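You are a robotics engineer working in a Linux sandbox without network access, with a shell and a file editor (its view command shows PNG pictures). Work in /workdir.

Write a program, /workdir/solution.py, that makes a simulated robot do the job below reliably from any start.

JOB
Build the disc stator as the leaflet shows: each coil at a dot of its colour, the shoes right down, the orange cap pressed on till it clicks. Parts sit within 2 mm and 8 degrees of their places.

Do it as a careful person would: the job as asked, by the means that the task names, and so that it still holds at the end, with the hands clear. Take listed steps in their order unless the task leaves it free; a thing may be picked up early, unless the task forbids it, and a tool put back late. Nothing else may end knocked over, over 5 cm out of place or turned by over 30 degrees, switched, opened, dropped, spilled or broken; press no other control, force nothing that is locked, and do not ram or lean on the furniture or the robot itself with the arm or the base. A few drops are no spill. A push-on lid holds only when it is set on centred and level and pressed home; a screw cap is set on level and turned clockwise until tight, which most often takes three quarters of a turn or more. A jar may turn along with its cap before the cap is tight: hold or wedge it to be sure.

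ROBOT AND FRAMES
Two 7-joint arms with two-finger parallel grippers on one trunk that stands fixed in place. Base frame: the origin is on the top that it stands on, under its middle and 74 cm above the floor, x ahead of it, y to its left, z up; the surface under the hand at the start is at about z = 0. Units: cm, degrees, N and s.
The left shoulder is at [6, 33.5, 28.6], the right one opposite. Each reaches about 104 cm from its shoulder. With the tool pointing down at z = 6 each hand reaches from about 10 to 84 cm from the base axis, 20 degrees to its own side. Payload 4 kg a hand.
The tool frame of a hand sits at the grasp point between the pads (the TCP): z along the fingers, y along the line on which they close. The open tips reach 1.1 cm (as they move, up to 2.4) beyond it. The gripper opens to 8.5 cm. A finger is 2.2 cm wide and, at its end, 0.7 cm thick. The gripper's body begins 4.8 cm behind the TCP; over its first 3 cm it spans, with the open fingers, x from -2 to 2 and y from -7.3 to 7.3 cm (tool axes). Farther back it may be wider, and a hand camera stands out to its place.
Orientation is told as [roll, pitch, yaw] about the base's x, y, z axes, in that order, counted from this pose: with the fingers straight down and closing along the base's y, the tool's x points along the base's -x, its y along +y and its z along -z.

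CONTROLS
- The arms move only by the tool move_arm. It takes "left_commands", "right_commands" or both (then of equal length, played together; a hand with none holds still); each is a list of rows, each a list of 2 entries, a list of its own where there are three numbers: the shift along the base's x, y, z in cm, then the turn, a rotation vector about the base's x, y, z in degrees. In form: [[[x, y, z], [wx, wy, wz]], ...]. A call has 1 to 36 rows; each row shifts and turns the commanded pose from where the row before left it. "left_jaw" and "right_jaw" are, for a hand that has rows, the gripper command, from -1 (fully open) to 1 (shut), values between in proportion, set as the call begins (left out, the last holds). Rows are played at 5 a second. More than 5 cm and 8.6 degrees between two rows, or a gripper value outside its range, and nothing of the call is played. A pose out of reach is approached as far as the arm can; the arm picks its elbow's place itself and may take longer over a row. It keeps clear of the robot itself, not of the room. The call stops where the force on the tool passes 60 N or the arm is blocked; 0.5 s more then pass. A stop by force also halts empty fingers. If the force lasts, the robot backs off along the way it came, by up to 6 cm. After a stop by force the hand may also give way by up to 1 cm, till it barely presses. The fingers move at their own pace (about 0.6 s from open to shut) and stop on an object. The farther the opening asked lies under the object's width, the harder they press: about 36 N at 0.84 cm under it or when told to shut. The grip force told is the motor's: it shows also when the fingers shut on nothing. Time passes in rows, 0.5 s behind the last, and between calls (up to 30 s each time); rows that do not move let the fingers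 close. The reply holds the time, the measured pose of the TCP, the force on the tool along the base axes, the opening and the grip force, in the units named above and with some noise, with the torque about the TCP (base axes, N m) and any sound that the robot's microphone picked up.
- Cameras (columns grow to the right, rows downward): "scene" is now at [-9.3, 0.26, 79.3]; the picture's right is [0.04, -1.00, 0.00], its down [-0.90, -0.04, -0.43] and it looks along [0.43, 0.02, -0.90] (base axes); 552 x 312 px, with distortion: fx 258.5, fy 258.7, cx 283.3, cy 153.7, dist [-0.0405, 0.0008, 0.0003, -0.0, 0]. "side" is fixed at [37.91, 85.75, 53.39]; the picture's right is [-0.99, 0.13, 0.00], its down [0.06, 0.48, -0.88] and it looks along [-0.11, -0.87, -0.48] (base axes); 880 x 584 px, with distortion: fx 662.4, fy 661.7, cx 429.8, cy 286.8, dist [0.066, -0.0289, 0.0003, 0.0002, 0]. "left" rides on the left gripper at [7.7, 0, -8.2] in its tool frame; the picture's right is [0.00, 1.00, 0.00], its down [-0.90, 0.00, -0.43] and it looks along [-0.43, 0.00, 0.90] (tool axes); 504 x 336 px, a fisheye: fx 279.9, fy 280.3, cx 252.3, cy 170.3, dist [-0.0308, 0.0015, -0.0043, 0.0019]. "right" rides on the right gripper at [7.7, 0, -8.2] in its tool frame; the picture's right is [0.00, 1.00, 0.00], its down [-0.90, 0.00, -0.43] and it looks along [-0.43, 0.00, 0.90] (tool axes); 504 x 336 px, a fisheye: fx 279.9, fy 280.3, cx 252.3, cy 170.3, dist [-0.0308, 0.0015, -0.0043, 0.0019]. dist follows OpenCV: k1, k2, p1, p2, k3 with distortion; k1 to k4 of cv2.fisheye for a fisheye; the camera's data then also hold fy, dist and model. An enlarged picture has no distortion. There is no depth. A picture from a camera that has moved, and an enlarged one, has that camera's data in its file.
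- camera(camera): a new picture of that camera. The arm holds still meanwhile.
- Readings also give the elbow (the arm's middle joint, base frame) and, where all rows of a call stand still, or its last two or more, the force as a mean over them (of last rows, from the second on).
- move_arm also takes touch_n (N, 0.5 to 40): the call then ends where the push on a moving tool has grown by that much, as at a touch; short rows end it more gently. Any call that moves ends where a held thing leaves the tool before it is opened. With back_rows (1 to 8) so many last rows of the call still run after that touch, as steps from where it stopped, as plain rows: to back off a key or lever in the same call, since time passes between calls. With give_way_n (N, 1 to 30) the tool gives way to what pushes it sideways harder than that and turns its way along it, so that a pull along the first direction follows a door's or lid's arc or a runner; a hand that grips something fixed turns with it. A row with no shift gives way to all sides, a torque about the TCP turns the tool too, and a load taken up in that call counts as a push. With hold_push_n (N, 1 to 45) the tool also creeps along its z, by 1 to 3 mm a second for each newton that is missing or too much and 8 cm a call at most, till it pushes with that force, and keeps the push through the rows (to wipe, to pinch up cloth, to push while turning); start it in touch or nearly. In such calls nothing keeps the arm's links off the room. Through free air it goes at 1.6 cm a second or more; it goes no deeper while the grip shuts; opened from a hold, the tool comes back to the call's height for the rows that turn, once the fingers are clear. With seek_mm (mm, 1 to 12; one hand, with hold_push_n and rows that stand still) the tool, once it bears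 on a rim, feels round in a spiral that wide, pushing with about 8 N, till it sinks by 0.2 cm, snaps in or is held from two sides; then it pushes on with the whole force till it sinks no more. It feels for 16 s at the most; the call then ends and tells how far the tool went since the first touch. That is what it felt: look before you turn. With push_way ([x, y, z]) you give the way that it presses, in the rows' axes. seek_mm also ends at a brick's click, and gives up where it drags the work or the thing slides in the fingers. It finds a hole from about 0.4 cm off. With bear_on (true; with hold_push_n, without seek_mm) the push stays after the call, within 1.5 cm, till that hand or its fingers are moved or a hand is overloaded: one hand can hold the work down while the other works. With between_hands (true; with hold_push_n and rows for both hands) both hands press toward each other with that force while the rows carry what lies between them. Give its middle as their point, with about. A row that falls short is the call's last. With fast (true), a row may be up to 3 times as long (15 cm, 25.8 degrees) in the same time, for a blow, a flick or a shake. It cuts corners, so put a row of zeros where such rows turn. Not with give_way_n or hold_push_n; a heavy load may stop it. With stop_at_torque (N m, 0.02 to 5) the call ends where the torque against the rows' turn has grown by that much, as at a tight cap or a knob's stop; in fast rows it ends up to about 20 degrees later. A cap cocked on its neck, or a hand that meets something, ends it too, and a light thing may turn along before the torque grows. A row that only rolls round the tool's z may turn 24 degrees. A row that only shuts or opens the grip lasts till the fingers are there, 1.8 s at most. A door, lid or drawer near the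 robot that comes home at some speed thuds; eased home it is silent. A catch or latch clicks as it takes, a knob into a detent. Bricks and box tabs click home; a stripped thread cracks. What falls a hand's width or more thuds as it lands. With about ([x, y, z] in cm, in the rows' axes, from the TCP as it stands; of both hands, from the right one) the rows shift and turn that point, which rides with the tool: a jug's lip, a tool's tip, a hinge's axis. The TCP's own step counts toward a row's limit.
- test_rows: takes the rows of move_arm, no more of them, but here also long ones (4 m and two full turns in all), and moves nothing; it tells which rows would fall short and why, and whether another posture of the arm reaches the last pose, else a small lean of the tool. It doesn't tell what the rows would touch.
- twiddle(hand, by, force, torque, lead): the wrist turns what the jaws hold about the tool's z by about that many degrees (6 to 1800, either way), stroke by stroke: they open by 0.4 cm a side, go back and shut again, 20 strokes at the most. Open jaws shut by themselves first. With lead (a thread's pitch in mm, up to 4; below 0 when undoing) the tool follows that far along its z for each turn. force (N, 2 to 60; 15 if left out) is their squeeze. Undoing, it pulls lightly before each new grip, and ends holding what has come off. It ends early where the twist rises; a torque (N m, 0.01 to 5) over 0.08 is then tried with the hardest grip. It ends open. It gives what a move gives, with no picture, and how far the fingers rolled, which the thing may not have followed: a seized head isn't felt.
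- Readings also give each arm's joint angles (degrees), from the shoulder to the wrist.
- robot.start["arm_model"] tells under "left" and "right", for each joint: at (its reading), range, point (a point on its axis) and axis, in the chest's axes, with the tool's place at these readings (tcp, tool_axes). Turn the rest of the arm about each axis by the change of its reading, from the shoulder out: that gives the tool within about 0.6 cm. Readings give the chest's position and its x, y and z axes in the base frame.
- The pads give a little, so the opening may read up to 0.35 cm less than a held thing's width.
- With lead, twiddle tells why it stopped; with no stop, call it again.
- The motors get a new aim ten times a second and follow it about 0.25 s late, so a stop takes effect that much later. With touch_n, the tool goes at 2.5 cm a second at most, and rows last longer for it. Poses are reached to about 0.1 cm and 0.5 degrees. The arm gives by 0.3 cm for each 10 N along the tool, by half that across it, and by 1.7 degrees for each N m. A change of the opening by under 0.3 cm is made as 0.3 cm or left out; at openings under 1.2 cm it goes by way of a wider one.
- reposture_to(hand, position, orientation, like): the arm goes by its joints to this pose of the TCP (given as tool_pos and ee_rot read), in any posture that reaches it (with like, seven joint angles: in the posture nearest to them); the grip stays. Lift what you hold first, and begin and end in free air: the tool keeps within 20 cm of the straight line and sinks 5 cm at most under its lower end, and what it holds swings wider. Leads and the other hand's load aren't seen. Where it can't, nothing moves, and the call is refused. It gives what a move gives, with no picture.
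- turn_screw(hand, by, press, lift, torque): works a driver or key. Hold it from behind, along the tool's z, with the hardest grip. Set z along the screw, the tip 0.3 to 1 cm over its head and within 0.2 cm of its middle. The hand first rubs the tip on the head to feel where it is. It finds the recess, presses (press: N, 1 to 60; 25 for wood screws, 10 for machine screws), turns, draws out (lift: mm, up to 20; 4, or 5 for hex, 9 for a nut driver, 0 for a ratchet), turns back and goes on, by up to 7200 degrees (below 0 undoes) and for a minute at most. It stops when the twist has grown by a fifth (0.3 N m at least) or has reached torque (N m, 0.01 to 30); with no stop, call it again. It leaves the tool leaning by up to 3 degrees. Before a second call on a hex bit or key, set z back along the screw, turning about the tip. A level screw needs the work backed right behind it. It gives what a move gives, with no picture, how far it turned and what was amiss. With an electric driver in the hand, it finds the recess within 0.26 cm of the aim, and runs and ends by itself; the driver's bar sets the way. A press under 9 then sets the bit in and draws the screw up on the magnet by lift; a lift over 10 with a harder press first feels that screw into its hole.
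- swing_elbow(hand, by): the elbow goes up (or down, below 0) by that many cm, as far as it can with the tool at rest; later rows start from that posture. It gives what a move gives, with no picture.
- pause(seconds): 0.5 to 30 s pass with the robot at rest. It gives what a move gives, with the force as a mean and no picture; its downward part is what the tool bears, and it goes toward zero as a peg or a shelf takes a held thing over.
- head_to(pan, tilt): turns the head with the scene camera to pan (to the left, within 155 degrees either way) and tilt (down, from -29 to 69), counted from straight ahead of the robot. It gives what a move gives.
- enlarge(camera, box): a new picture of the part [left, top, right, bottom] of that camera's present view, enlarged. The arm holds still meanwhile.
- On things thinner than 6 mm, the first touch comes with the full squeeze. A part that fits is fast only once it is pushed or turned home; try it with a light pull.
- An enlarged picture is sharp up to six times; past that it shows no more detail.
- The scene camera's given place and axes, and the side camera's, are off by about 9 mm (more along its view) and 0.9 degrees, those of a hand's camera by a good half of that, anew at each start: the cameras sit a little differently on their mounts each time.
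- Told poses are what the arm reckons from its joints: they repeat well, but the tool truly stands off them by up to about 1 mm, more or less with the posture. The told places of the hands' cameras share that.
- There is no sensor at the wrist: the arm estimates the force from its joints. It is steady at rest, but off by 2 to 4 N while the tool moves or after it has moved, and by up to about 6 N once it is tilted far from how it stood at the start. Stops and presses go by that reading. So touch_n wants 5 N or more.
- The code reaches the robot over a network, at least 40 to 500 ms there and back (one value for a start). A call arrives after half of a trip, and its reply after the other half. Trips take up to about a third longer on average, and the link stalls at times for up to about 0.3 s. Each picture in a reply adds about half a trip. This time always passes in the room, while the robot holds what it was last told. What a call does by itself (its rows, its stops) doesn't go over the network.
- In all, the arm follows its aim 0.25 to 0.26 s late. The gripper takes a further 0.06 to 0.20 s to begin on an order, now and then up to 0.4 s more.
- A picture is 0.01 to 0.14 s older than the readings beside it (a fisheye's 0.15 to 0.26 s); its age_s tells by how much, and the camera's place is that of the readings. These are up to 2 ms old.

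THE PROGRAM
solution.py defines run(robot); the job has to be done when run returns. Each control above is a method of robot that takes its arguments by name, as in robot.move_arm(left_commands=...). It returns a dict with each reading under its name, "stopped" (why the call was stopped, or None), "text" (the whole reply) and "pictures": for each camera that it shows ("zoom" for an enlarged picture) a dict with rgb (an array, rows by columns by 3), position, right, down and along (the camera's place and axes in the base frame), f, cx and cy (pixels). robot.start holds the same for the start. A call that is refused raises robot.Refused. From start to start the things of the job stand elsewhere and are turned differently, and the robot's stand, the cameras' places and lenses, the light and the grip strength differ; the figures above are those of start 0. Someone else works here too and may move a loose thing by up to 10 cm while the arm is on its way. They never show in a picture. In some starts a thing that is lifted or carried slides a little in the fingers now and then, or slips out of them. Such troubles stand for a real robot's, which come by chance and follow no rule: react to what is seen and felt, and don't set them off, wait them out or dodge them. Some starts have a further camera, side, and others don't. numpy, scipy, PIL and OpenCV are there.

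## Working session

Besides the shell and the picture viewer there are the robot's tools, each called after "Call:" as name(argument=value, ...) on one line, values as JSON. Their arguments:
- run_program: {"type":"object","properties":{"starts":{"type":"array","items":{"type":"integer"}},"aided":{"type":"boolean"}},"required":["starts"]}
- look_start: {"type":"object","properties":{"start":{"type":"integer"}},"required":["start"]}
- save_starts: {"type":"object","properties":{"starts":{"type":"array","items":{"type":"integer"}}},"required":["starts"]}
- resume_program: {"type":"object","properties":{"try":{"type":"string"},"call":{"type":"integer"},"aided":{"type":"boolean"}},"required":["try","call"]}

Start 0 reads:
time: 0.0
left_tool_pos: [43.7, 14.17, 29.58]
left_ee_rot: [0.0, 0.0, 0.0]
left_force: [0.0, 0.0, 0.0]
left_torque: [0.0, 0.0, 0.0]
left_opening: 8.5
left_grip_force: 0.1
left_joint angles: [-4.2, 21.8, -43.8, 88.1, 15.3, 76.3, 138.8]
left_elbow: [21.1, 34.81, 67.8]
right_tool_pos: [43.25, -15.62, 32.11]
right_ee_rot: [0.0, 0.0, 0.0]
right_force: [0.0, 0.0, 0.0]
right_torque: [0.0, 0.0, 0.0]
right_opening: 8.5
right_grip_force: 0.0
right_joint angles: [-6.4, 19.1, -43.6, 86.3, 13.3, 79.8, 142.0]
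right_elbow: [19.21, -35.19, 68.49]
chest position: [-0.0, 0.0, 28.59]
chest axes: [[1.0, 0.0, 0.0], [0.0, 1.0, 0.0], [0.0, 0.0, 1.0]]
head pan, tilt: [2.2, 64.3]
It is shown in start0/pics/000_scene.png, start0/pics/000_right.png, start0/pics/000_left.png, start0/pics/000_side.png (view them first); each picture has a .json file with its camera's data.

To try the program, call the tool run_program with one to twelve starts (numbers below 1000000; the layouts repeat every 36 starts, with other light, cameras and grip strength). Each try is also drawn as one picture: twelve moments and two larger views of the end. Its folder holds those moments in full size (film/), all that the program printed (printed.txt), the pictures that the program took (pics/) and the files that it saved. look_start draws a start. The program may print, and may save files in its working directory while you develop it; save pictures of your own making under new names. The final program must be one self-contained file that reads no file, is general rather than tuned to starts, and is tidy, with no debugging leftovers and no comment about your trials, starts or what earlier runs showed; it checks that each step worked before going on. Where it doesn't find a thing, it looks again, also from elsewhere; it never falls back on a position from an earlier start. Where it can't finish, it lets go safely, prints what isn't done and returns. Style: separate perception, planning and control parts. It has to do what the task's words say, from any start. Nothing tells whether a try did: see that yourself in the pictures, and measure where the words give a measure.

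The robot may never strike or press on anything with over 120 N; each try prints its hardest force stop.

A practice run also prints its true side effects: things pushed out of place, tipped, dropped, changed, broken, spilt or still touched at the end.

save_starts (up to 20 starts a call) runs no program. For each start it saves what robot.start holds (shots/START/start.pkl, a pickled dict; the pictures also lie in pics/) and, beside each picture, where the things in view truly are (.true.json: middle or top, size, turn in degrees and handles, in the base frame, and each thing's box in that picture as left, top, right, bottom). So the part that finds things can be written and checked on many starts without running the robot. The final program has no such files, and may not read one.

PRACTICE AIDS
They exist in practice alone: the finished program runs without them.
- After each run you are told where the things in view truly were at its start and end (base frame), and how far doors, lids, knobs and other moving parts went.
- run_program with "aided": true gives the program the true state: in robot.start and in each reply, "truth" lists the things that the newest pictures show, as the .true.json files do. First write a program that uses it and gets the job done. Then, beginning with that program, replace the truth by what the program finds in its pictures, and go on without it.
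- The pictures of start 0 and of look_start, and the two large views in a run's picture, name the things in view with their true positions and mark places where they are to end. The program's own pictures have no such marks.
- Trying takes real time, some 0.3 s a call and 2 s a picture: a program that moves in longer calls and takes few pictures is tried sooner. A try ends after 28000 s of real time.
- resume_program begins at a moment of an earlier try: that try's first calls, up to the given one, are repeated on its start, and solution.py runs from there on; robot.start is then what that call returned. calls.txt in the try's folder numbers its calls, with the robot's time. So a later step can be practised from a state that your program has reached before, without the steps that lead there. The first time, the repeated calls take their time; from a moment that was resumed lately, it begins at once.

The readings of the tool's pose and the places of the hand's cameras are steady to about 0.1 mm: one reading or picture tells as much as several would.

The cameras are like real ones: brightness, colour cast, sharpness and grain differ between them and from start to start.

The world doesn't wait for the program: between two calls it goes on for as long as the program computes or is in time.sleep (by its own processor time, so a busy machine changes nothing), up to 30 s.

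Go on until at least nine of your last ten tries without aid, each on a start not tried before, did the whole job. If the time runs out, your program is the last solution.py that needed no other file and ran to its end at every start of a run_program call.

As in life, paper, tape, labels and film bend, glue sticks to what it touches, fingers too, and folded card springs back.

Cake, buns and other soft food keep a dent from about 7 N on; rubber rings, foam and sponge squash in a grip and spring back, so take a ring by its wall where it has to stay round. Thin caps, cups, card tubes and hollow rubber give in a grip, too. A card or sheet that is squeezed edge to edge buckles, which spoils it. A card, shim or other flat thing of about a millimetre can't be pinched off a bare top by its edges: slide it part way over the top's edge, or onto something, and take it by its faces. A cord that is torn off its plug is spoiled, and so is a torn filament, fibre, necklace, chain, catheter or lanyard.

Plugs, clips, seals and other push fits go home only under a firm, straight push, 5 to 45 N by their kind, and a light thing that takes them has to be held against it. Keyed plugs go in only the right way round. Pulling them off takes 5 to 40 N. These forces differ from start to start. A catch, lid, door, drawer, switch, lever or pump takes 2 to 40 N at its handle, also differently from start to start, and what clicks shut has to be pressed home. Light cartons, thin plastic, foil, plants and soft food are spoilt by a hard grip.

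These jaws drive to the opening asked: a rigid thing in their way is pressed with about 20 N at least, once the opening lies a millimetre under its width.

```bash
cd /workdir; ls -laR . | head -60; cat start0/pics/*.json | head -150; nproc; python3 -c "import cv2, scipy, numpy; print(cv2.__version__, scipy.__version__, numpy.__version__)"
```

```text
.:
total 16
drwxr-xr-x  4 agent agent 4096 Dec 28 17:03 .
drwxr-xr-x 22 root  root  4096 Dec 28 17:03 ..
drwxr-xr-x  2 agent agent 4096 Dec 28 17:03 pics
drwxr-xr-x  3 agent agent 4096 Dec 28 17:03 start0

./pics:
total 8
drwxr-xr-x 2 agent agent 4096 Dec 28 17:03 .
drwxr-xr-x 4 agent agent 4096 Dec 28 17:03 ..

./start0:
total 12
drwxr-xr-x 3 agent agent 4096 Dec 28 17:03 .
drwxr-xr-x 4 agent agent 4096 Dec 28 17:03 ..
drwxr-xr-x 2 agent agent 4096 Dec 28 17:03 pics

./start0/pics:
total 1532
drwxr-xr-x 2 agent agent   4096 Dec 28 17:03 .
drwxr-xr-x 3 agent agent   4096 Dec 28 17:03 ..
-rw-r--r-- 1 agent agent    265 Jan  1  1970 000_left.json
-rw-r--r-- 1 agent agent 238320 Jan  1  1970 000_left.png
-rw-r--r-- 1 agent agent    269 Jan  1  1970 000_right.json
-rw-r--r-- 1 agent agent 260126 Jan  1  1970 000_right.png
-rw-r--r-- 1 agent agent    267 Jan  1  1970 000_scene.json
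-rw-r--r-- 1 agent agent 247884 Jan  1  1970 000_scene.png
-rw-r--r-- 1 agent agent    271 Jan  1  1970 000_side.json
-rw-r--r-- 1 agent agent 787936 Jan  1  1970 000_side.png
{"position": [35.95, 14.2, 37.81], "right": [0.0002, 1.0, 0.0001], "down": [0.9024, -0.0002, 0.4308], "along": [0.4308, -0.0, -0.9024], "f": 279.9, "cx": 252.3, "cy": 170.3, "fy": 280.3, "dist": [-0.0308, 0.0015, -0.0043, 0.0019], "model": "fisheye", "age_s": 0.19}{"position": [35.54, -15.5, 40.34], "right": [-0.0003, 1.0, 0.0006], "down": [0.9023, 0.0001, 0.4312], "along": [0.4312, 0.0006, -0.9023], "f": 279.9, "cx": 252.3, "cy": 170.3, "fy": 280.3, "dist": [-0.0308, 0.0015, -0.0043, 0.0019], "model": "fisheye", "age_s": 0.231}{"position": [-9.3, 0.26, 79.3], "right": [0.0388, -0.9992, 0.0], "down": [-0.9006, -0.035, -0.4332], "along": [0.4328, 0.0168, -0.9013], "f": 258.5, "cx": 283.3, "cy": 153.7, "fy": 258.7, "dist": [-0.0405, 0.0008, 0.0003, -0.0, 0], "model": "radial", "age_s": 0.092}{"position": [37.91, 85.75, 53.39], "right": [-0.9915, 0.1301, 0.0], "down": [0.0627, 0.4782, -0.876], "along": [-0.1139, -0.8686, -0.4823], "f": 662.4, "cx": 429.8, "cy": 286.8, "fy": 661.7, "dist": [0.066, -0.0289, 0.0003, 0.0002, 0], "model": "radial", "age_s": 0.108}2
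4.12.0 1.16.1 2.3.5
```

View /workdir/start0/pics/000_scene.png

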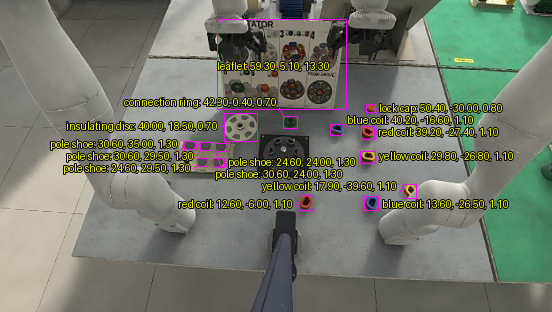

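View /workdir/start0/pics/000_right.png

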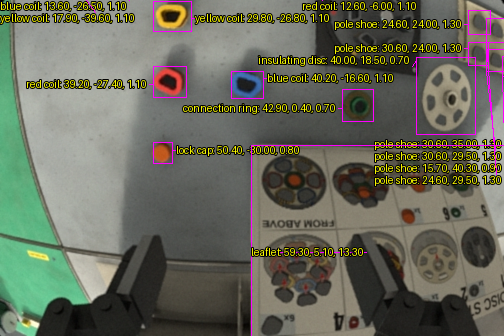

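View /workdir/start0/pics/000_left.png

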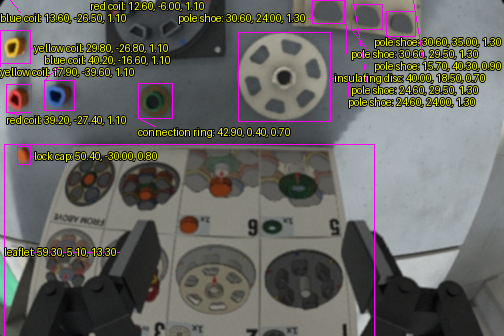

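View /workdir/start0/pics/000_side.png

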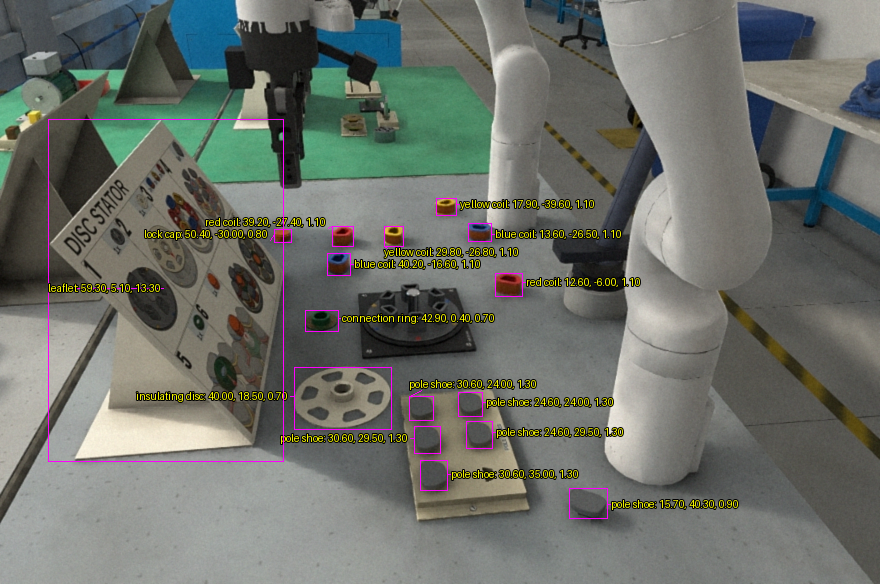

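Call:
save_starts(starts=[0,1,2,3,4,5,6,7,8,9,10,11,12,13,14,15,16,17,18,19])

```text
shots/0: start.pkl, pics/000_scene.true.json, pics/000_right.true.json, pics/000_left.true.json, pics/000_side.true.json
shots/1: start.pkl, pics/000_scene.true.json, pics/000_right.true.json, pics/000_left.true.json, pics/000_side.true.json
shots/2: start.pkl, pics/000_scene.true.json, pics/000_right.true.json, pics/000_left.true.json, pics/000_side.true.json
shots/3: start.pkl, pics/000_scene.true.json, pics/000_right.true.json, pics/000_left.true.json, pics/000_side.true.json
shots/4: start.pkl, pics/000_scene.true.json, pics/000_right.true.json, pics/000_left.true.json, pics/000_side.true.json
shots/5: start.pkl, pics/000_scene.true.json, pics/000_right.true.json, pics/000_left.true.json, pics/000_side.true.json
shots/6: start.pkl, pics/000_scene.true.json, pics/000_right.true.json, pics/000_left.true.json, pics/000_side.true.json
shots/7: start.pkl, pics/000_scene.true.json, pics/000_right.true.json, pics/000_left.true.json, pics/000_side.true.json
shots/8: start.pkl, pics/000_scene.true.json, pics/000_right.true.json, pics/000_left.true.json, pics/000_side.true.json
shots/9: start.pkl, pics/000_scene.true.json, pics/000_right.true.json, pics/000_left.true.json, pics/000_side.true.json
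shots/10: start.pkl, pics/000_scene.true.json, pics/000_right.true.json, pics/000_left.true.json, pics/000_side.true.json
shots/11: start.pkl, pics/000_scene.true.json, pics/000_right.true.json, pics/000_left.true.json, pics/000_side.true.json
shots/12: start.pkl, pics/000_scene.true.json, pics/000_right.true.json, pics/000_left.true.json, pics/000_side.true.json
shots/13: start.pkl, pics/000_scene.true.json, pics/000_right.true.json, pics/000_left.true.json, pics/000_side.true.json
shots/14: start.pkl, pics/000_scene.true.json, pics/000_right.true.json, pics/000_left.true.json, pics/000_side.true.json
shots/15: start.pkl, pics/000_scene.true.json, pics/000_right.true.json, pics/000_left.true.json, pics/000_side.true.json
shots/16: start.pkl, pics/000_scene.true.json, pics/000_right.true.json, pics/000_left.true.json, pics/000_side.true.json
shots/17: start.pkl, pics/000_scene.true.json, pics/000_right.true.json, pics/000_left.true.json, pics/000_side.true.json
shots/18: start.pkl, pics/000_scene.true.json, pics/000_right.true.json, pics/000_left.true.json, pics/000_side.true.json
shots/19: start.pkl, pics/000_scene.true.json, pics/000_right.true.json, pics/000_left.true.json, pics/000_side.true.json
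```

Call:
save_starts(starts=[20,21,22,23,24,25,26,27,28,29,30,31,32,33,34,35])

```text
shots/20: start.pkl, pics/000_scene.true.json, pics/000_right.true.json, pics/000_left.true.json, pics/000_side.true.json
shots/21: start.pkl, pics/000_scene.true.json, pics/000_right.true.json, pics/000_left.true.json, pics/000_side.true.json
shots/22: start.pkl, pics/000_scene.true.json, pics/000_right.true.json, pics/000_left.true.json, pics/000_side.true.json
shots/23: start.pkl, pics/000_scene.true.json, pics/000_right.true.json, pics/000_left.true.json, pics/000_side.true.json
shots/24: start.pkl, pics/000_scene.true.json, pics/000_right.true.json, pics/000_left.true.json, pics/000_side.true.json
shots/25: start.pkl, pics/000_scene.true.json, pics/000_right.true.json, pics/000_left.true.json, pics/000_side.true.json
shots/26: start.pkl, pics/000_scene.true.json, pics/000_right.true.json, pics/000_left.true.json, pics/000_side.true.json
shots/27: start.pkl, pics/000_scene.true.json, pics/000_right.true.json, pics/000_left.true.json, pics/000_side.true.json
shots/28: start.pkl, pics/000_scene.true.json, pics/000_right.true.json, pics/000_left.true.json, pics/000_side.true.json
shots/29: start.pkl, pics/000_scene.true.json, pics/000_right.true.json, pics/000_left.true.json, pics/000_side.true.json
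shots/30: start.pkl, pics/000_scene.true.json, pics/000_right.true.json, pics/000_left.true.json, pics/000_side.true.json
shots/31: start.pkl, pics/000_scene.true.json, pics/000_right.true.json, pics/000_left.true.json, pics/000_side.true.json
shots/32: start.pkl, pics/000_scene.true.json, pics/000_right.true.json, pics/000_left.true.json, pics/000_side.true.json
shots/33: start.pkl, pics/000_scene.true.json, pics/000_right.true.json, pics/000_left.true.json, pics/000_side.true.json
shots/34: start.pkl, pics/000_scene.true.json, pics/000_right.true.json, pics/000_left.true.json, pics/000_side.true.json
shots/35: start.pkl, pics/000_scene.true.json, pics/000_right.true.json, pics/000_left.true.json, pics/000_side.true.json
```

```bash
cd /workdir; ls shots/0 shots/0/pics; python3 -c "
import json,pickle
d=json.load(open('shots/0/pics/000_side.true.json'))
print(type(d))
for x in (d if isinstance(d,list) else d.items()): print(x)
s=pickle.load(open('shots/0/start.pkl','rb'))
for k,v in s.items():
    if k=='pictures':
        for c,p in v.items(): print(c,{a:(b if a!='rgb' else b.shape) for a,b in p.items()})
    else: print(k,repr(v))
"
```

```text
shots/0:
pics
start.pkl

shots/0/pics:
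000_left.json
000_left.png
000_left.true.json
000_right.json
000_right.png
000_right.true.json
000_scene.json
000_scene.png
000_scene.true.json
000_side.json
000_side.png
000_side.true.json
<class 'dict'>
('time_s', 0.0)
('things', [{'name': 'insulating disc', 'centre': [40.0, 18.5, 0.7], 'size': [12.1, 11.9, 1.4], 'yaw': -73.0, 'tilt': 0, 'foot_top_z': [0.0, 1.4], 'box': [294, 367, 391, 429]}, {'name': 'red coil', 'centre': [12.6, -6.0, 1.1], 'size': [3.3, 4.1, 2.2], 'yaw': 61.0, 'tilt': 0, 'foot_top_z': [0.0, 2.2], 'box': [495, 273, 522, 296]}, {'name': 'pole shoe', 'centre': [30.6, 35.0, 1.3], 'size': [2.7, 3.6, 1.8], 'yaw': 0.0, 'tilt': 0, 'foot_top_z': [0.4, 2.2], 'box': [420, 460, 447, 490]}, {'name': 'yellow coil', 'centre': [29.8, -26.8, 1.1], 'size': [3.3, 4.1, 2.2], 'yaw': 172.0, 'tilt': 0, 'foot_top_z': [0.0, 2.2], 'box': [384, 226, 403, 246]}, {'name': 'pole shoe', 'centre': [30.6, 29.5, 1.3], 'size': [2.7, 3.6, 1.8], 'yaw': 0.0, 'tilt': 0, 'foot_top_z': [0.4, 2.2], 'box': [414, 426, 440, 453]}, {'name': 'blue coil', 'centre': [13.6, -26.5, 1.1], 'size': [3.3, 4.1, 2.2], 'yaw': -112.0, 'tilt': 0, 'foot_top_z': [0.0, 2.2], 'box': [468, 223, 491, 241]}, {'name': 'pole shoe', 'centre': [30.6, 24.0, 1.3], 'size': [2.7, 3.6, 1.8], 'yaw': 0.0, 'tilt': 0, 'foot_top_z': [0.4, 2.2], 'box': [409, 396, 433, 420]}, {'name': 'red coil', 'centre': [39.2, -27.4, 1.1], 'size': [3.3, 4.1, 2.2], 'yaw': -29.0, 'tilt': 0, 'foot_top_z': [0.0, 2.2], 'box': [332, 226, 353, 246]}, {'name': 'pole shoe', 'centre': [15.7, 40.3, 0.9], 'size': [2.7, 3.6, 1.8], 'yaw': -122.0, 'tilt': 0, 'foot_top_z': [0.0, 1.8], 'box': [569, 488, 607, 518]}, {'name': 'yellow coil', 'centre': [17.9, -39.6, 1.1], 'size': [3.3, 4.1, 2.2], 'yaw': -53.0, 'tilt': 0, 'foot_top_z': [0.0, 2.2], 'box': [436, 198, 456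, 215]}, {'name': 'pole shoe', 'centre': [24.6, 29.5, 1.3], 'size': [2.7, 3.6, 1.8], 'yaw': 0.0, 'tilt': 0, 'foot_top_z': [0.4, 2.2], 'box': [466, 421, 492, 448]}, {'name': 'blue coil', 'centre': [40.2, -16.6, 1.1], 'size': [3.3, 4.1, 2.2], 'yaw': 161.0, 'tilt': 0, 'foot_top_z': [0.0, 2.2], 'box': [327, 253, 350, 275]}, {'name': 'pole shoe', 'centre': [24.6, 24.0, 1.3], 'size': [2.7, 3.6, 1.8], 'yaw': 0.0, 'tilt': 0, 'foot_top_z': [0.4, 2.2], 'box': [458, 392, 482, 416]}, {'name': 'connection ring', 'centre': [42.9, 0.4, 0.7], 'size': [4.8, 4.8, 1.3], 'yaw': -12.0, 'tilt': 0, 'foot_top_z': [0.0, 1.3], 'box': [305, 310, 338, 331]}, {'name': 'lock cap', 'centre': [50.4, -30.0, 0.8], 'size': [2.9, 2.9, 1.5], 'yaw': -129.0, 'tilt': 0, 'foot_top_z': [0.0, 1.5], 'box': [274, 229, 291, 242]}, {'name': 'leaflet', 'centre': [59.3, 5.1, 13.3], 'size': [42.0, 19.3, 26.5], 'yaw': -91.0, 'tilt': 0, 'foot_top_z': [0.0, 26.5], 'box': [48, 119, 283, 461]}])
stopped None
text 'time: 0.0\nleft_tool_pos: [43.7, 14.17, 29.58]\nleft_ee_rot: [0.0, 0.0, 0.0]\nleft_force: [0.0, 0.0, 0.0]\nleft_torque: [0.0, 0.0, 0.0]\nleft_opening: 8.5\nleft_grip_force: 0.1\nleft_joint angles: [-4.2, 21.8, -43.8, 88.1, 15.3, 76.3, 138.8]\nleft_elbow: [21.1, 34.81, 67.8]\nright_tool_pos: [43.25, -15.62, 32.11]\nright_ee_rot: [0.0, 0.0, 0.0]\nright_force: [0.0, 0.0, 0.0]\nright_torque: [0.0, 0.0, 0.0]\nright_opening: 8.5\nright_grip_force: 0.0\nright_joint angles: [-6.4, 19.1, -43.6, 86.3, 13.3, 79.8, 142.0]\nright_elbow: [19.21, -35.19, 68.49]\nchest position: [-0.0, 0.0, 28.59]\nchest axes: [[1.0, 0.0, 0.0], [0.0, 1.0, 0.0], [0.0, 0.0, 1.0]]\nhead pan, tilt: [2.2, 64.3]'
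time 0.0
left_tool_pos [43.7, 14.17, 29.58]
left_ee_rot [0.0, 0.0, 0.0]
left_force [0.0, 0.0, 0.0]
left_torque [0.0, 0.0, 0.0]
left_opening 8.5
left_grip_force 0.1
left_joint angles [-4.2, 21.8, -43.8, 88.1, 15.3, 76.3, 138.8]
left_elbow [21.1, 34.81, 67.8]
right_tool_pos [43.25, -15.62, 32.11]
right_ee_rot [0.0, 0.0, 0.0]
right_force [0.0, 0.0, 0.0]
right_torque [0.0, 0.0, 0.0]
right_opening 8.5
right_grip_force 0.0
right_joint angles [-6.4, 19.1, -43.6, 86.3, 13.3, 79.8, 142.0]
right_elbow [19.21, -35.19, 68.49]
chest position [-0.0, 0.0, 28.59]
chest axes [[1.0, 0.0, 0.0], [0.0, 1.0, 0.0], [0.0, 0.0, 1.0]]
head pan, tilt [2.2, 64.3]
scene {'position': array([-9.3 ,  0.26, 79.3 ]), 'right': array([ 0.0388, -0.9992,  0.    ]), 'down': array([-0.9006, -0.035 , -0.4332]), 'along': array([ 0.4328,  0.0168, -0.9013]), 'f': 258.5, 'cx': 283.3, 'cy': 153.7, 'fy': 258.7, 'dist': array([-0.0405,  0.0008,  0.0003, -0.    ,  0.    ]), 'model': 'radial', 'age_s': 0.092, 'rgb': (312, 552, 3)}
right {'position': array([ 35.54, -15.5 ,  40.34]), 'right': array([-3.e-04,  1.e+00,  6.e-04]), 'down': array([9.023e-01, 1.000e-04, 4.312e-01]), 'along': array([ 4.312e-01,  6.000e-04, -9.023e-01]), 'f': 279.9, 'cx': 252.3, 'cy': 170.3, 'fy': 280.3, 'dist': array([-0.0308,  0.0015, -0.0043,  0.0019]), 'model': 'fisheye', 'age_s': 0.231, 'rgb': (336, 504, 3)}
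left {'position': array([35.95, 14.2 , 37.81]), 'right': array([2.e-04, 1.e+00, 1.e-04]), 'down': array([ 9.024e-01, -2.000e-04,  4.308e-01]), 'along': array([ 0.4308, -0.    , -0.9024]), 'f': 279.9, 'cx': 252.3, 'cy': 170.3, 'fy': 280.3, 'dist': array([-0.0308,  0.0015, -0.0043,  0.0019]), 'model': 'fisheye', 'age_s': 0.19, 'rgb': (336, 504, 3)}
side {'position': array([37.91, 85.75, 53.39]), 'right': array([-0.9915,  0.1301,  0.    ]), 'down': array([ 0.0627,  0.4782, -0.876 ]), 'along': array([-0.1139, -0.8686, -0.4823]), 'f': 662.4, 'cx': 429.8, 'cy': 286.8, 'fy': 661.7, 'dist': array([ 0.066 , -0.0289,  0.0003,  0.0002,  0.    ]), 'model': 'radial', 'age_s': 0.108, 'rgb': (584, 880, 3)}
arm_model {'left': {'at': [-4.24, 21.78, -43.84, 88.1, 15.33, 76.28, 138.83], 'range': [[-175.0, 175.0], [-126.0, 126.0], [-175.0, 175.0], [2.0, 145.0], [-175.0, 175.0], [-117.0, 117.0], [-175.0, 175.0]], 'point': [[6.0, 33.0, -12.83], [5.96, 33.54, 0.0], [13.7, 34.75, 19.54], [21.11, 34.84, 39.24], [35.97, 21.01, 34.47], [43.7, 14.22, 31.97], [43.7, 14.2, 15.22]], 'axis': [[0.0, 0.0, -1.0], [-0.074, 0.9973, 0.0], [0.37, 0.0275, 0.9286], [0.5881, 0.7669, -0.257], [0.7311, -0.6399, -0.2366], [0.6586, 0.7525, -0.0001], [0.0004, -0.0004, -1.0]], 'slides': [False, False, False, False, False, False, False], 'tcp': [43.7, 14.19, 1.02], 'tool_axes': [[-1.0, 0.0005, -0.0004], [0.0005, 1.0, -0.0004], [0.0004, -0.0004, -1.0]]}, 'right': {'at': [-6.37, 19.15, -43.58, 86.33, 13.3, 79.79, 142.02], 'range': [[-175.0, 175.0], [-126.0, 126.0], [-175.0, 175.0], [2.0, 145.0], [-175.0, 175.0], [-117.0, 117.0], [-175.0, 175.0]], 'point': [[6.0, -33.0, -12.83], [5.94, -33.53, 0.0], [12.73, -34.93, 19.88], [19.22, -35.19, 39.9], [35.03, -22.07, 36.36], [43.24, -15.64, 34.49], [43.24, -15.62, 17.74]], 'axis':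 [[0.0, 0.0, 1.0], [0.1109, 0.9938, 0.0], [-0.326, 0.0364, -0.9447], [-0.5668, 0.7922, 0.2261], [-0.7759, -0.6056, 0.1767], [-0.6153, 0.7883, -0.0004], [-0.0007, -0.0001, 1.0]], 'slides': [False, False, False, False, False, False, False], 'tcp': [43.25, -15.62, 3.54], 'tool_axes': [[-1.0, 0.0001, -0.0007], [0.0001, 1.0, 0.0001], [0.0007, 0.0001, -1.0]]}}
```

```bash
cd /workdir; cat > lib_dev.py <<'E'
import json,pickle,numpy as np,cv2
def things(i):
    out={}
    L=[]
    for c in ['side','scene','left','right']:
        try: d=json.load(open(f'shots/{i}/pics/000_{c}.true.json'))
        except Exception: continue
        for t in d['things']:
            k=(t['name'],tuple(t['centre']))
            if k not in out: out[k]=t
    return list(out.values())
def start(i): return pickle.load(open(f'shots/{i}/start.pkl','rb'))
E
python3 -c "
from lib_dev import *
for i in range(36):
    T=things(i); s=start(i)
    print(i, list(s['pictures']), s['left_tool_pos'], s['right_tool_pos'], s['head pan, tilt'], s['pictures']['scene']['position'],s['chest position'])
    if i<8:
      for t in sorted(T,key=lambda t:t['name']): print('    ',t['name'],t['centre'],t['size'],t['yaw'],t['tilt'])
"
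python3 -c "
from lib_dev import *
for k in range(3):
  ims=[cv2.resize(start(i)['pictures']['scene']['rgb'][:260,100:460,::-1],None,fx=1.5,fy=1.5) for i in range(k*12,k*12+12)]
  cv2.imwrite(f'/tmp/m{k}.png',np.vstack([np.hstack(ims[r*3:r*3+3]) for r in range(4)]))
"
```

```text
0 ['scene', 'right', 'left', 'side'] [43.7, 14.17, 29.58] [43.25, -15.62, 32.11] [2.2, 64.3] [-9.3   0.26 79.3 ] [-0.0, 0.0, 28.59]
     blue coil [13.6, -26.5, 1.1] [3.3, 4.1, 2.2] -112.0 0
     blue coil [40.2, -16.6, 1.1] [3.3, 4.1, 2.2] 161.0 0
     connection ring [42.9, 0.4, 0.7] [4.8, 4.8, 1.3] -12.0 0
     insulating disc [40.0, 18.5, 0.7] [12.1, 11.9, 1.4] -73.0 0
     leaflet [59.3, 5.1, 13.3] [42.0, 19.3, 26.5] -91.0 0
     lock cap [50.4, -30.0, 0.8] [2.9, 2.9, 1.5] -129.0 0
     pole shoe [30.6, 35.0, 1.3] [2.7, 3.6, 1.8] 0.0 0
     pole shoe [30.6, 29.5, 1.3] [2.7, 3.6, 1.8] 0.0 0
     pole shoe [30.6, 24.0, 1.3] [2.7, 3.6, 1.8] 0.0 0
     pole shoe [15.7, 40.3, 0.9] [2.7, 3.6, 1.8] -122.0 0
     pole shoe [24.6, 29.5, 1.3] [2.7, 3.6, 1.8] 0.0 0
     pole shoe [24.6, 24.0, 1.3] [2.7, 3.6, 1.8] 0.0 0
     red coil [12.6, -6.0, 1.1] [3.3, 4.1, 2.2] 61.0 0
     red coil [39.2, -27.4, 1.1] [3.3, 4.1, 2.2] -29.0 0
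     yellow coil [29.8, -26.8, 1.1] [3.3, 4.1, 2.2] 172.0 0
     yellow coil [17.9, -39.6, 1.1] [3.3, 4.1, 2.2] -53.0 0
1 ['scene', 'right', 'left', 'side'] [46.69, 59.38, 24.95] [37.36, 4.32, 25.95] [39.2, 63.1] [-10.67   4.35  79.45] [0.01, -0.01, 28.59]
     blue coil [23.1, -16.7, 1.1] [3.3, 4.1, 2.2] 8.0 0
     blue coil [16.8, 3.8, 1.1] [3.3, 4.1, 2.2] -143.0 0
     connection ring [23.6, 1.9, 0.7] [4.8, 4.8, 1.3] 95.0 0
     insulating disc [35.0, 33.5, 0.7] [12.1, 11.9, 1.4] -73.0 0
     leaflet [54.7, 14.5, 13.3] [42.0, 19.3, 26.5] -87.0 0
     lock cap [46.8, -13.9, 0.8] [2.9, 2.9, 1.5] -142.0 0
     pole shoe [25.6, 50.0, 1.3] [2.7, 3.6, 1.8] 0.0 0
     pole shoe [25.6, 44.5, 1.3] [2.7, 3.6, 1.8] 0.0 0
     pole shoe [25.6, 39.0, 1.3] [2.7, 3.6, 1.8] 0.0 0
     pole shoe [12.2, 53.8, 0.9] [2.7, 3.6, 1.8] 17.0 0
     pole shoe [19.6, 44.5, 1.3] [2.7, 3.6, 1.8] 0.0 0
     pole shoe [19.6, 39.0, 1.3] [2.7, 3.6, 1.8] 0.0 0
     red coil [10.2, -1.0, 1.1] [3.3, 4.1, 2.2] 151.0 0
     red coil [38.8, -2.2, 1.1] [3.3, 4.1, 2.2] 105.0 0
     yellow coil [12.1, -11.4, 1.1] [3.3, 4.1, 2.2] 116.0 0
     yellow coil [30.6, -7.6, 1.1] [3.3, 4.1, 2.2] -121.0 0
2 ['scene', 'right', 'left', 'side'] [39.26, 48.9, 30.5] [37.11, 6.55, 28.28] [40.4, 68.8] [-11.39   3.92  78.8 ] [-0.0, 0.02, 28.58]
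     blue coil [19.5, -8.7, 1.1] [3.3, 4.1, 2.2] 15.0 0
     blue coil [37.6, 1.5, 1.1] [3.3, 4.1, 2.2] 79.0 0
     connection ring [12.9, -20.1, 0.7] [4.8, 4.8, 1.3] 131.0 0
     insulating disc [35.0, 33.5, 0.7] [12.1, 11.9, 1.4] -73.0 0
     lock cap [51.9, -5.4, 0.8] [2.9, 2.9, 1.5] -111.0 0
     pole shoe [35.3, 53.7, 0.9] [2.7, 3.6, 1.8] -134.0 0
     pole shoe [25.6, 44.5, 1.3] [2.7, 3.6, 1.8] 0.0 0
     pole shoe [25.6, 39.0, 1.3] [2.7, 3.6, 1.8] 0.0 0
     pole shoe [10.9, 53.0, 0.9] [2.7, 3.6, 1.8] -137.0 0
     pole shoe [19.6, 44.5, 1.3] [2.7, 3.6, 1.8] 0.0 0
     pole shoe [19.6, 39.0, 1.3] [2.7, 3.6, 1.8] 0.0 0
     red coil [11.2, 5.0, 1.1] [3.3, 4.1, 2.2] -111.0 0
     red coil [36.4, -13.0, 1.1] [3.3, 4.1, 2.2] -140.0 0
     toothed stator yoke [24.2, 17.0, 3.0] [14.0, 14.0, 4.7] -90.0 0
     yellow coil [19.5, 0.0, 1.1] [3.3, 4.1, 2.2] -64.0 0
     yellow coil [26.3, -12.4, 1.1] [3.3, 4.1, 2.2] 43.0 0
3 ['scene', 'right', 'left', 'side'] [45.05, 9.2, 31.04] [47.13, -26.98, 31.82] [-25.8, 51.1] [-8.43 -3.65 81.05] [-0.01, -0.0, 28.58]
     blue coil [77.4, -19.4, 1.1] [3.3, 4.1, 2.2] 177.0 0
     blue coil [66.4, -2.8, 1.1] [3.3, 4.1, 2.2] 88.0 0
     connection ring [60.1, 8.1, 0.7] [4.8, 4.8, 1.3] -23.0 0
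     insulating disc [36.5, 5.0, 0.7] [12.1, 11.9, 1.4] 17.0 0
     leaflet [56.0, 25.5, 13.3] [42.0, 19.3, 26.5] -2.0 0
     lock cap [69.3, 8.9, 0.8] [2.9, 2.9, 1.5] 80.0 0
     pole shoe [20.0, -4.4, 1.3] [2.7, 3.6, 1.8] 90.0 0
     pole shoe [25.5, -4.4, 1.3] [2.7, 3.6, 1.8] 90.0 0
     pole shoe [31.0, -4.4, 1.3] [2.7, 3.6, 1.8] 90.0 0
     pole shoe [28.0, -28.1, 0.9] [2.7, 3.6, 1.8] -89.0 0
     pole shoe [25.5, -10.4, 1.3] [2.7, 3.6, 1.8] 90.0 0
     pole shoe [31.0, -10.4, 1.3] [2.7, 3.6, 1.8] 90.0 0
     red coil [59.0, -19.4, 1.1] [3.3, 4.1, 2.2] 64.0 0
     red coil [81.9, -6.0, 1.1] [3.3, 4.1, 2.2] -169.0 0
     yellow coil [74.2, -26.2, 1.1] [3.3, 4.1, 2.2] 80.0 0
     yellow coil [85.5, -13.0, 1.1] [3.3, 4.1, 2.2] -81.0 0
4 ['scene', 'right', 'left', 'side'] [44.86, 10.17, 30.49] [46.61, -27.86, 32.02] [-25.5, 53.8] [-8.7  -3.49 80.66] [0.0, -0.01, 28.58]
     blue coil [85.8, -17.2, 1.1] [3.3, 4.1, 2.2] -73.0 0
     blue coil [66.0, 0.1, 1.1] [3.3, 4.1, 2.2] 101.0 0
     connection ring [56.4, 8.2, 0.7] [4.8, 4.8, 1.3] -40.0 0
     insulating disc [36.5, 5.0, 0.7] [12.1, 11.9, 1.4] 17.0 0
     leaflet [58.5, 26.7, 13.3] [42.0, 19.3, 26.5] 2.0 0
     lock cap [66.9, 12.5, 0.8] [2.9, 2.9, 1.5] -143.0 0
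     pole shoe [20.0, -4.4, 1.3] [2.7, 3.6, 1.8] 90.0 0
     pole shoe [25.5, -4.4, 1.3] [2.7, 3.6, 1.8] 90.0 0
     pole shoe [31.0, -4.4, 1.3] [2.7, 3.6, 1.8] 90.0 0
     pole shoe [16.4, -15.1, 0.9] [2.7, 3.6, 1.8] 123.0 3
     pole shoe [25.5, -10.4, 1.3] [2.7, 3.6, 1.8] 90.0 0
     pole shoe [31.0, -10.4, 1.3] [2.7, 3.6, 1.8] 90.0 0
     red coil [64.3, -18.4, 1.1] [3.3, 4.1, 2.2] -64.0 0
     red coil [72.3, -3.9, 1.1] [3.3, 4.1, 2.2] 109.0 0
     yellow coil [67.5, -10.4, 1.1] [3.3, 4.1, 2.2] 39.0 0
     yellow coil [84.6, -5.9, 1.1] [3.3, 4.1, 2.2] -27.0 0
5 ['scene', 'right', 'left', 'side'] [39.61, 48.6, 32.3] [37.53, 2.05, 28.07] [39.0, 66.7] [-11.05   4.01  79.03] [0.01, -0.01, 28.59]
     blue coil [18.4, -8.0, 1.1] [3.3, 4.1, 2.2] 140.0 0
     blue coil [44.1, 10.1, 1.1] [3.3, 4.1, 2.2] -5.0 0
     connection ring [27.8, -13.9, 0.7] [4.8, 4.8, 1.3] -171.0 0
     insulating disc [41.6, 38.3, 0.7] [12.1, 11.9, 1.4] -75.0 0
     lock cap [48.9, -3.1, 0.8] [2.9, 2.9, 1.5] 155.0 0
     pole shoe [30.6, 55.0, 1.3] [2.7, 3.6, 1.8] 0.0 0
     pole shoe [30.6, 49.5, 1.3] [2.7, 3.6, 1.8] 0.0 0
     pole shoe [30.6, 44.0, 1.3] [2.7, 3.6, 1.8] 0.0 0
     pole shoe [25.4, 59.1, 1.3] [2.7, 3.6, 1.8] 75.0 0
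     pole shoe [24.6, 49.5, 1.3] [2.7, 3.6, 1.8] 0.0 0
     pole shoe [24.6, 44.0, 1.3] [2.7, 3.6, 1.8] 0.0 0
     red coil [14.7, 17.8, 1.1] [3.3, 4.1, 2.2] 37.0 0
     red coil [26.7, -6.7, 1.1] [3.3, 4.1, 2.2] -94.0 0
     toothed stator yoke [29.2, 22.0, 3.0] [14.0, 14.0, 4.7] -90.0 0
     yellow coil [24.7, 1.7, 1.1] [3.3, 4.1, 2.2] 110.0 0
     yellow coil [20.7, -16.5, 1.1] [3.3, 4.1, 2.2] -151.0 0
6 ['scene', 'right', 'left', 'side'] [48.51, 24.44, 26.43] [43.19, -16.06, 26.16] [10.6, 68.8] [-10.05   1.12  78.81] [0.02, -0.01, 28.58]
     blue coil [13.2, -39.4, 1.1] [3.3, 4.1, 2.2] 51.0 0
     blue coil [27.9, -16.1, 1.1] [3.3, 4.1, 2.2] -143.0 0
     connection ring [17.1, -30.2, 0.7] [4.8, 4.8, 1.3] 59.0 0
     insulating disc [40.0, 18.5, 0.7] [12.1, 11.9, 1.4] -73.0 0
     leaflet [60.4, -4.1, 13.3] [42.0, 19.3, 26.5] -93.0 0
     lock cap [40.6, -24.5, 0.8] [2.9, 2.9, 1.5] 81.0 0
     pole shoe [30.6, 35.0, 1.3] [2.7, 3.6, 1.8] 0.0 0
     pole shoe [30.6, 29.5, 1.3] [2.7, 3.6, 1.8] 0.0 0
     pole shoe [30.6, 24.0, 1.3] [2.7, 3.6, 1.8] 0.0 0
     pole shoe [18.9, 34.1, 0.9] [2.7, 3.6, 1.8] -139.0 0
     pole shoe [24.6, 29.5, 1.3] [2.7, 3.6, 1.8] 0.0 0
     pole shoe [24.6, 24.0, 1.3] [2.7, 3.6, 1.8] 0.0 0
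     red coil [41.9, -9.7, 1.1] [3.3, 4.1, 2.2] 116.0 0
     red coil [33.5, -25.7, 1.1] [3.3, 4.1, 2.2] 1.0 0
     yellow coil [10.1, -20.8, 1.1] [3.3, 4.1, 2.2] 147.0 0
     yellow coil [40.1, -30.8, 1.1] [3.3, 4.1, 2.2] 1.0 0
7 ['scene', 'right', 'left', 'side'] [40.62, 60.51, 33.42] [37.18, 5.64, 32.21] [23.0, 62.4] [-9.58  2.73 79.53] [-0.0, -0.02, 28.58]
     blue coil [21.4, -1.9, 1.1] [3.3, 4.1, 2.2] 1.0 0
     blue coil [28.0, 4.2, 1.1] [3.3, 4.1, 2.2] -52.0 0
     connection ring [42.5, 9.5, 0.7] [4.8, 4.8, 1.3] -177.0 0
     insulating disc [40.0, 38.5, 0.7] [12.1, 11.9, 1.4] -73.0 0
     lock cap [39.3, -4.3, 0.8] [2.9, 2.9, 1.5] 134.0 0
     pole shoe [30.6, 55.0, 1.3] [2.7, 3.6, 1.8] 0.0 0
     pole shoe [30.6, 49.5, 1.3] [2.7, 3.6, 1.8] 0.0 0
     pole shoe [30.6, 44.0, 1.3] [2.7, 3.6, 1.8] 0.0 0
     pole shoe [13.9, 40.3, 0.9] [2.7, 3.6, 1.8] -149.0 0
     pole shoe [24.6, 49.5, 1.3] [2.7, 3.6, 1.8] 0.0 0
     pole shoe [24.6, 44.0, 1.3] [2.7, 3.6, 1.8] 0.0 0
     red coil [13.0, 18.9, 1.1] [3.3, 4.1, 2.2] -120.0 0
     red coil [31.7, -2.7, 1.1] [3.3, 4.1, 2.2] -130.0 0
     toothed stator yoke [29.2, 22.0, 3.0] [14.0, 14.0, 4.7] -90.0 0
     yellow coil [14.8, 1.7, 1.1] [3.3, 4.1, 2.2] -176.0 0
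     yellow coil [27.1, -14.9, 1.1] [3.3, 4.1, 2.2] -148.0 0
8 ['scene', 'right', 'left', 'side'] [37.46, -3.65, 34.63] [44.23, -56.53, 29.13] [-40.3, 60.6] [-10.49  -4.67  79.75] [-0.01, 0.02, 28.57]
9 ['scene', 'right', 'left', 'side'] [41.21, 35.34, 29.72] [45.76, -4.94, 25.89] [13.9, 67.4] [-9.92  1.51 78.95] [0.0, 0.0, 28.58]
10 ['scene', 'right', 'left', 'side'] [49.73, 51.15, 27.71] [37.59, 0.73, 32.64] [10.2, 62.7] [-9.17  1.23 79.5 ] [-0.02, 0.01, 28.57]
11 ['scene', 'right', 'left', 'side'] [35.6, 54.54, 35.55] [37.63, 0.86, 31.85] [7.4, 64.2] [-9.33  0.86 79.32] [0.0, 0.0, 28.59]
12 ['scene', 'right', 'left', 'side'] [43.69, 53.83, 34.06] [37.15, 5.79, 22.58] [11.9, 60.8] [-8.97  1.49 79.73] [0.01, -0.02, 28.57]
13 ['scene', 'right', 'left', 'side'] [47.4, 59.72, 25.16] [37.24, 5.64, 24.99] [29.3, 63.1] [-9.99  3.36 79.45] [-0.0, -0.01, 28.58]
14 ['scene', 'right', 'left', 'side'] [43.31, 61.64, 25.63] [37.27, 5.19, 29.55] [41.4, 68.8] [-11.46   4.    78.81] [-0.01, -0.01, 28.58]
15 ['scene', 'right', 'left', 'side'] [43.13, 15.86, 34.79] [48.49, -24.58, 24.75] [10.0, 53.4] [-7.99  1.42 80.72] [0.0, 0.01, 28.57]
16 ['scene', 'right', 'left', 'side'] [38.38, 53.59, 35.58] [37.61, 1.9, 29.39] [16.0, 63.4] [-9.42  1.89 79.41] [-0.01, 0.0, 28.61]
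17 ['scene', 'right', 'left', 'side'] [49.23, 23.04, 24.66] [43.98, -13.33, 31.91] [26.6, 58.0] [-9.23  3.4  80.09] [-0.01, 0.0, 28.59]
18 ['scene', 'right', 'left', 'side'] [43.84, 42.15, 29.69] [37.61, -1.53, 33.45] [16.7, 64.6] [-9.61  1.91 79.26] [-0.01, -0.02, 28.58]
19 ['scene', 'right', 'left', 'side'] [45.43, 59.98, 24.83] [37.47, 2.98, 28.95] [32.3, 62.7] [-10.13   3.71  79.49] [0.01, 0.01, 28.6]
20 ['scene', 'right', 'left', 'side'] [44.39, 60.84, 28.72] [37.33, 4.88, 26.62] [17.8, 65.4] [-9.77  2.01 79.17] [-0.01, 0.01, 28.57]
21 ['scene', 'right', 'left', 'side'] [44.72, 47.69, 28.56] [37.32, 4.69, 33.57] [23.9, 62.2] [-9.6   2.84 79.55] [-0.0, -0.0, 28.57]
22 ['scene', 'right', 'left', 'side'] [46.82, 27.66, 26.67] [42.45, -17.64, 34.01] [9.7, 63.9] [-9.33  1.14 79.35] [-0.02, 0.01, 28.57]
23 ['scene', 'right', 'left', 'side'] [43.22, 15.66, 31.78] [44.99, -30.46, 25.51] [14.7, 59.3] [-8.84  1.88 79.91] [-0.0, -0.0, 28.57]
24 ['scene', 'right', 'left', 'side'] [49.46, 56.22, 25.76] [37.55, 2.37, 25.33] [39.5, 64.8] [-10.88   4.23  79.24] [0.0, -0.01, 28.58]
25 ['scene', 'right', 'left', 'side'] [47.74, 58.15, 25.0] [37.57, 2.29, 29.36] [5.3, 65.7] [-9.52  0.61 79.14] [0.01, 0.01, 28.57]
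26 ['scene', 'right', 'left', 'side'] [42.38, 17.67, 33.57] [48.63, -24.32, 32.27] [-3.5, 56.4] [-8.25 -0.48 80.3 ] [-0.0, -0.02, 28.57]
27 ['scene', 'right', 'left', 'side'] [40.19, 22.23, 33.18] [44.2, -12.78, 34.19] [-0.8, 62.2] [-8.99 -0.09 79.56] [-0.0, -0.01, 28.57]
28 ['scene', 'right', 'left', 'side'] [45.3, 48.39, 25.52] [45.04, 8.95, 28.65] [20.1, 61.4] [-9.32  2.46 79.64] [0.0, 0.0, 28.57]
29 ['scene', 'right', 'left', 'side'] [43.13, 57.32, 24.95] [37.55, 2.44, 25.63] [12.0, 63.2] [-9.28  1.43 79.44] [0.01, -0.01, 28.58]
30 ['scene', 'right', 'left', 'side'] [45.31, 50.13, 32.33] [37.17, 6.08, 30.06] [13.2, 62.9] [-9.27  1.57 79.46] [0.01, -0.01, 28.6]
31 ['scene', 'right', 'left', 'side'] [47.31, 58.79, 30.84] [45.23, 8.2, 28.81] [19.8, 68.8] [-10.3    2.05  78.81] [-0.0, 0.01, 28.57]
32 ['scene', 'right', 'left', 'side'] [43.92, 61.06, 27.84] [37.46, 3.25, 26.88] [32.2, 66.7] [-10.61   3.39  79.03] [0.0, 0.0, 28.57]
33 ['scene', 'right', 'left', 'side'] [43.09, 16.23, 31.28] [52.13, -24.7, 27.34] [-8.6, 55.2] [-8.17 -1.19 80.47] [-0.0, 0.0, 28.56]
34 ['scene', 'right', 'left', 'side'] [44.81, 60.49, 27.64] [37.52, 2.68, 34.02] [25.8, 68.8] [-10.54   2.63  78.81] [0.02, 0.0, 28.6]
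35 ['scene', 'right', 'left', 'side'] [48.37, 58.45, 27.98] [37.32, 4.73, 33.99] [14.5, 67.2] [-9.92  1.58 78.97] [-0.02, 0.01, 28.58]
```

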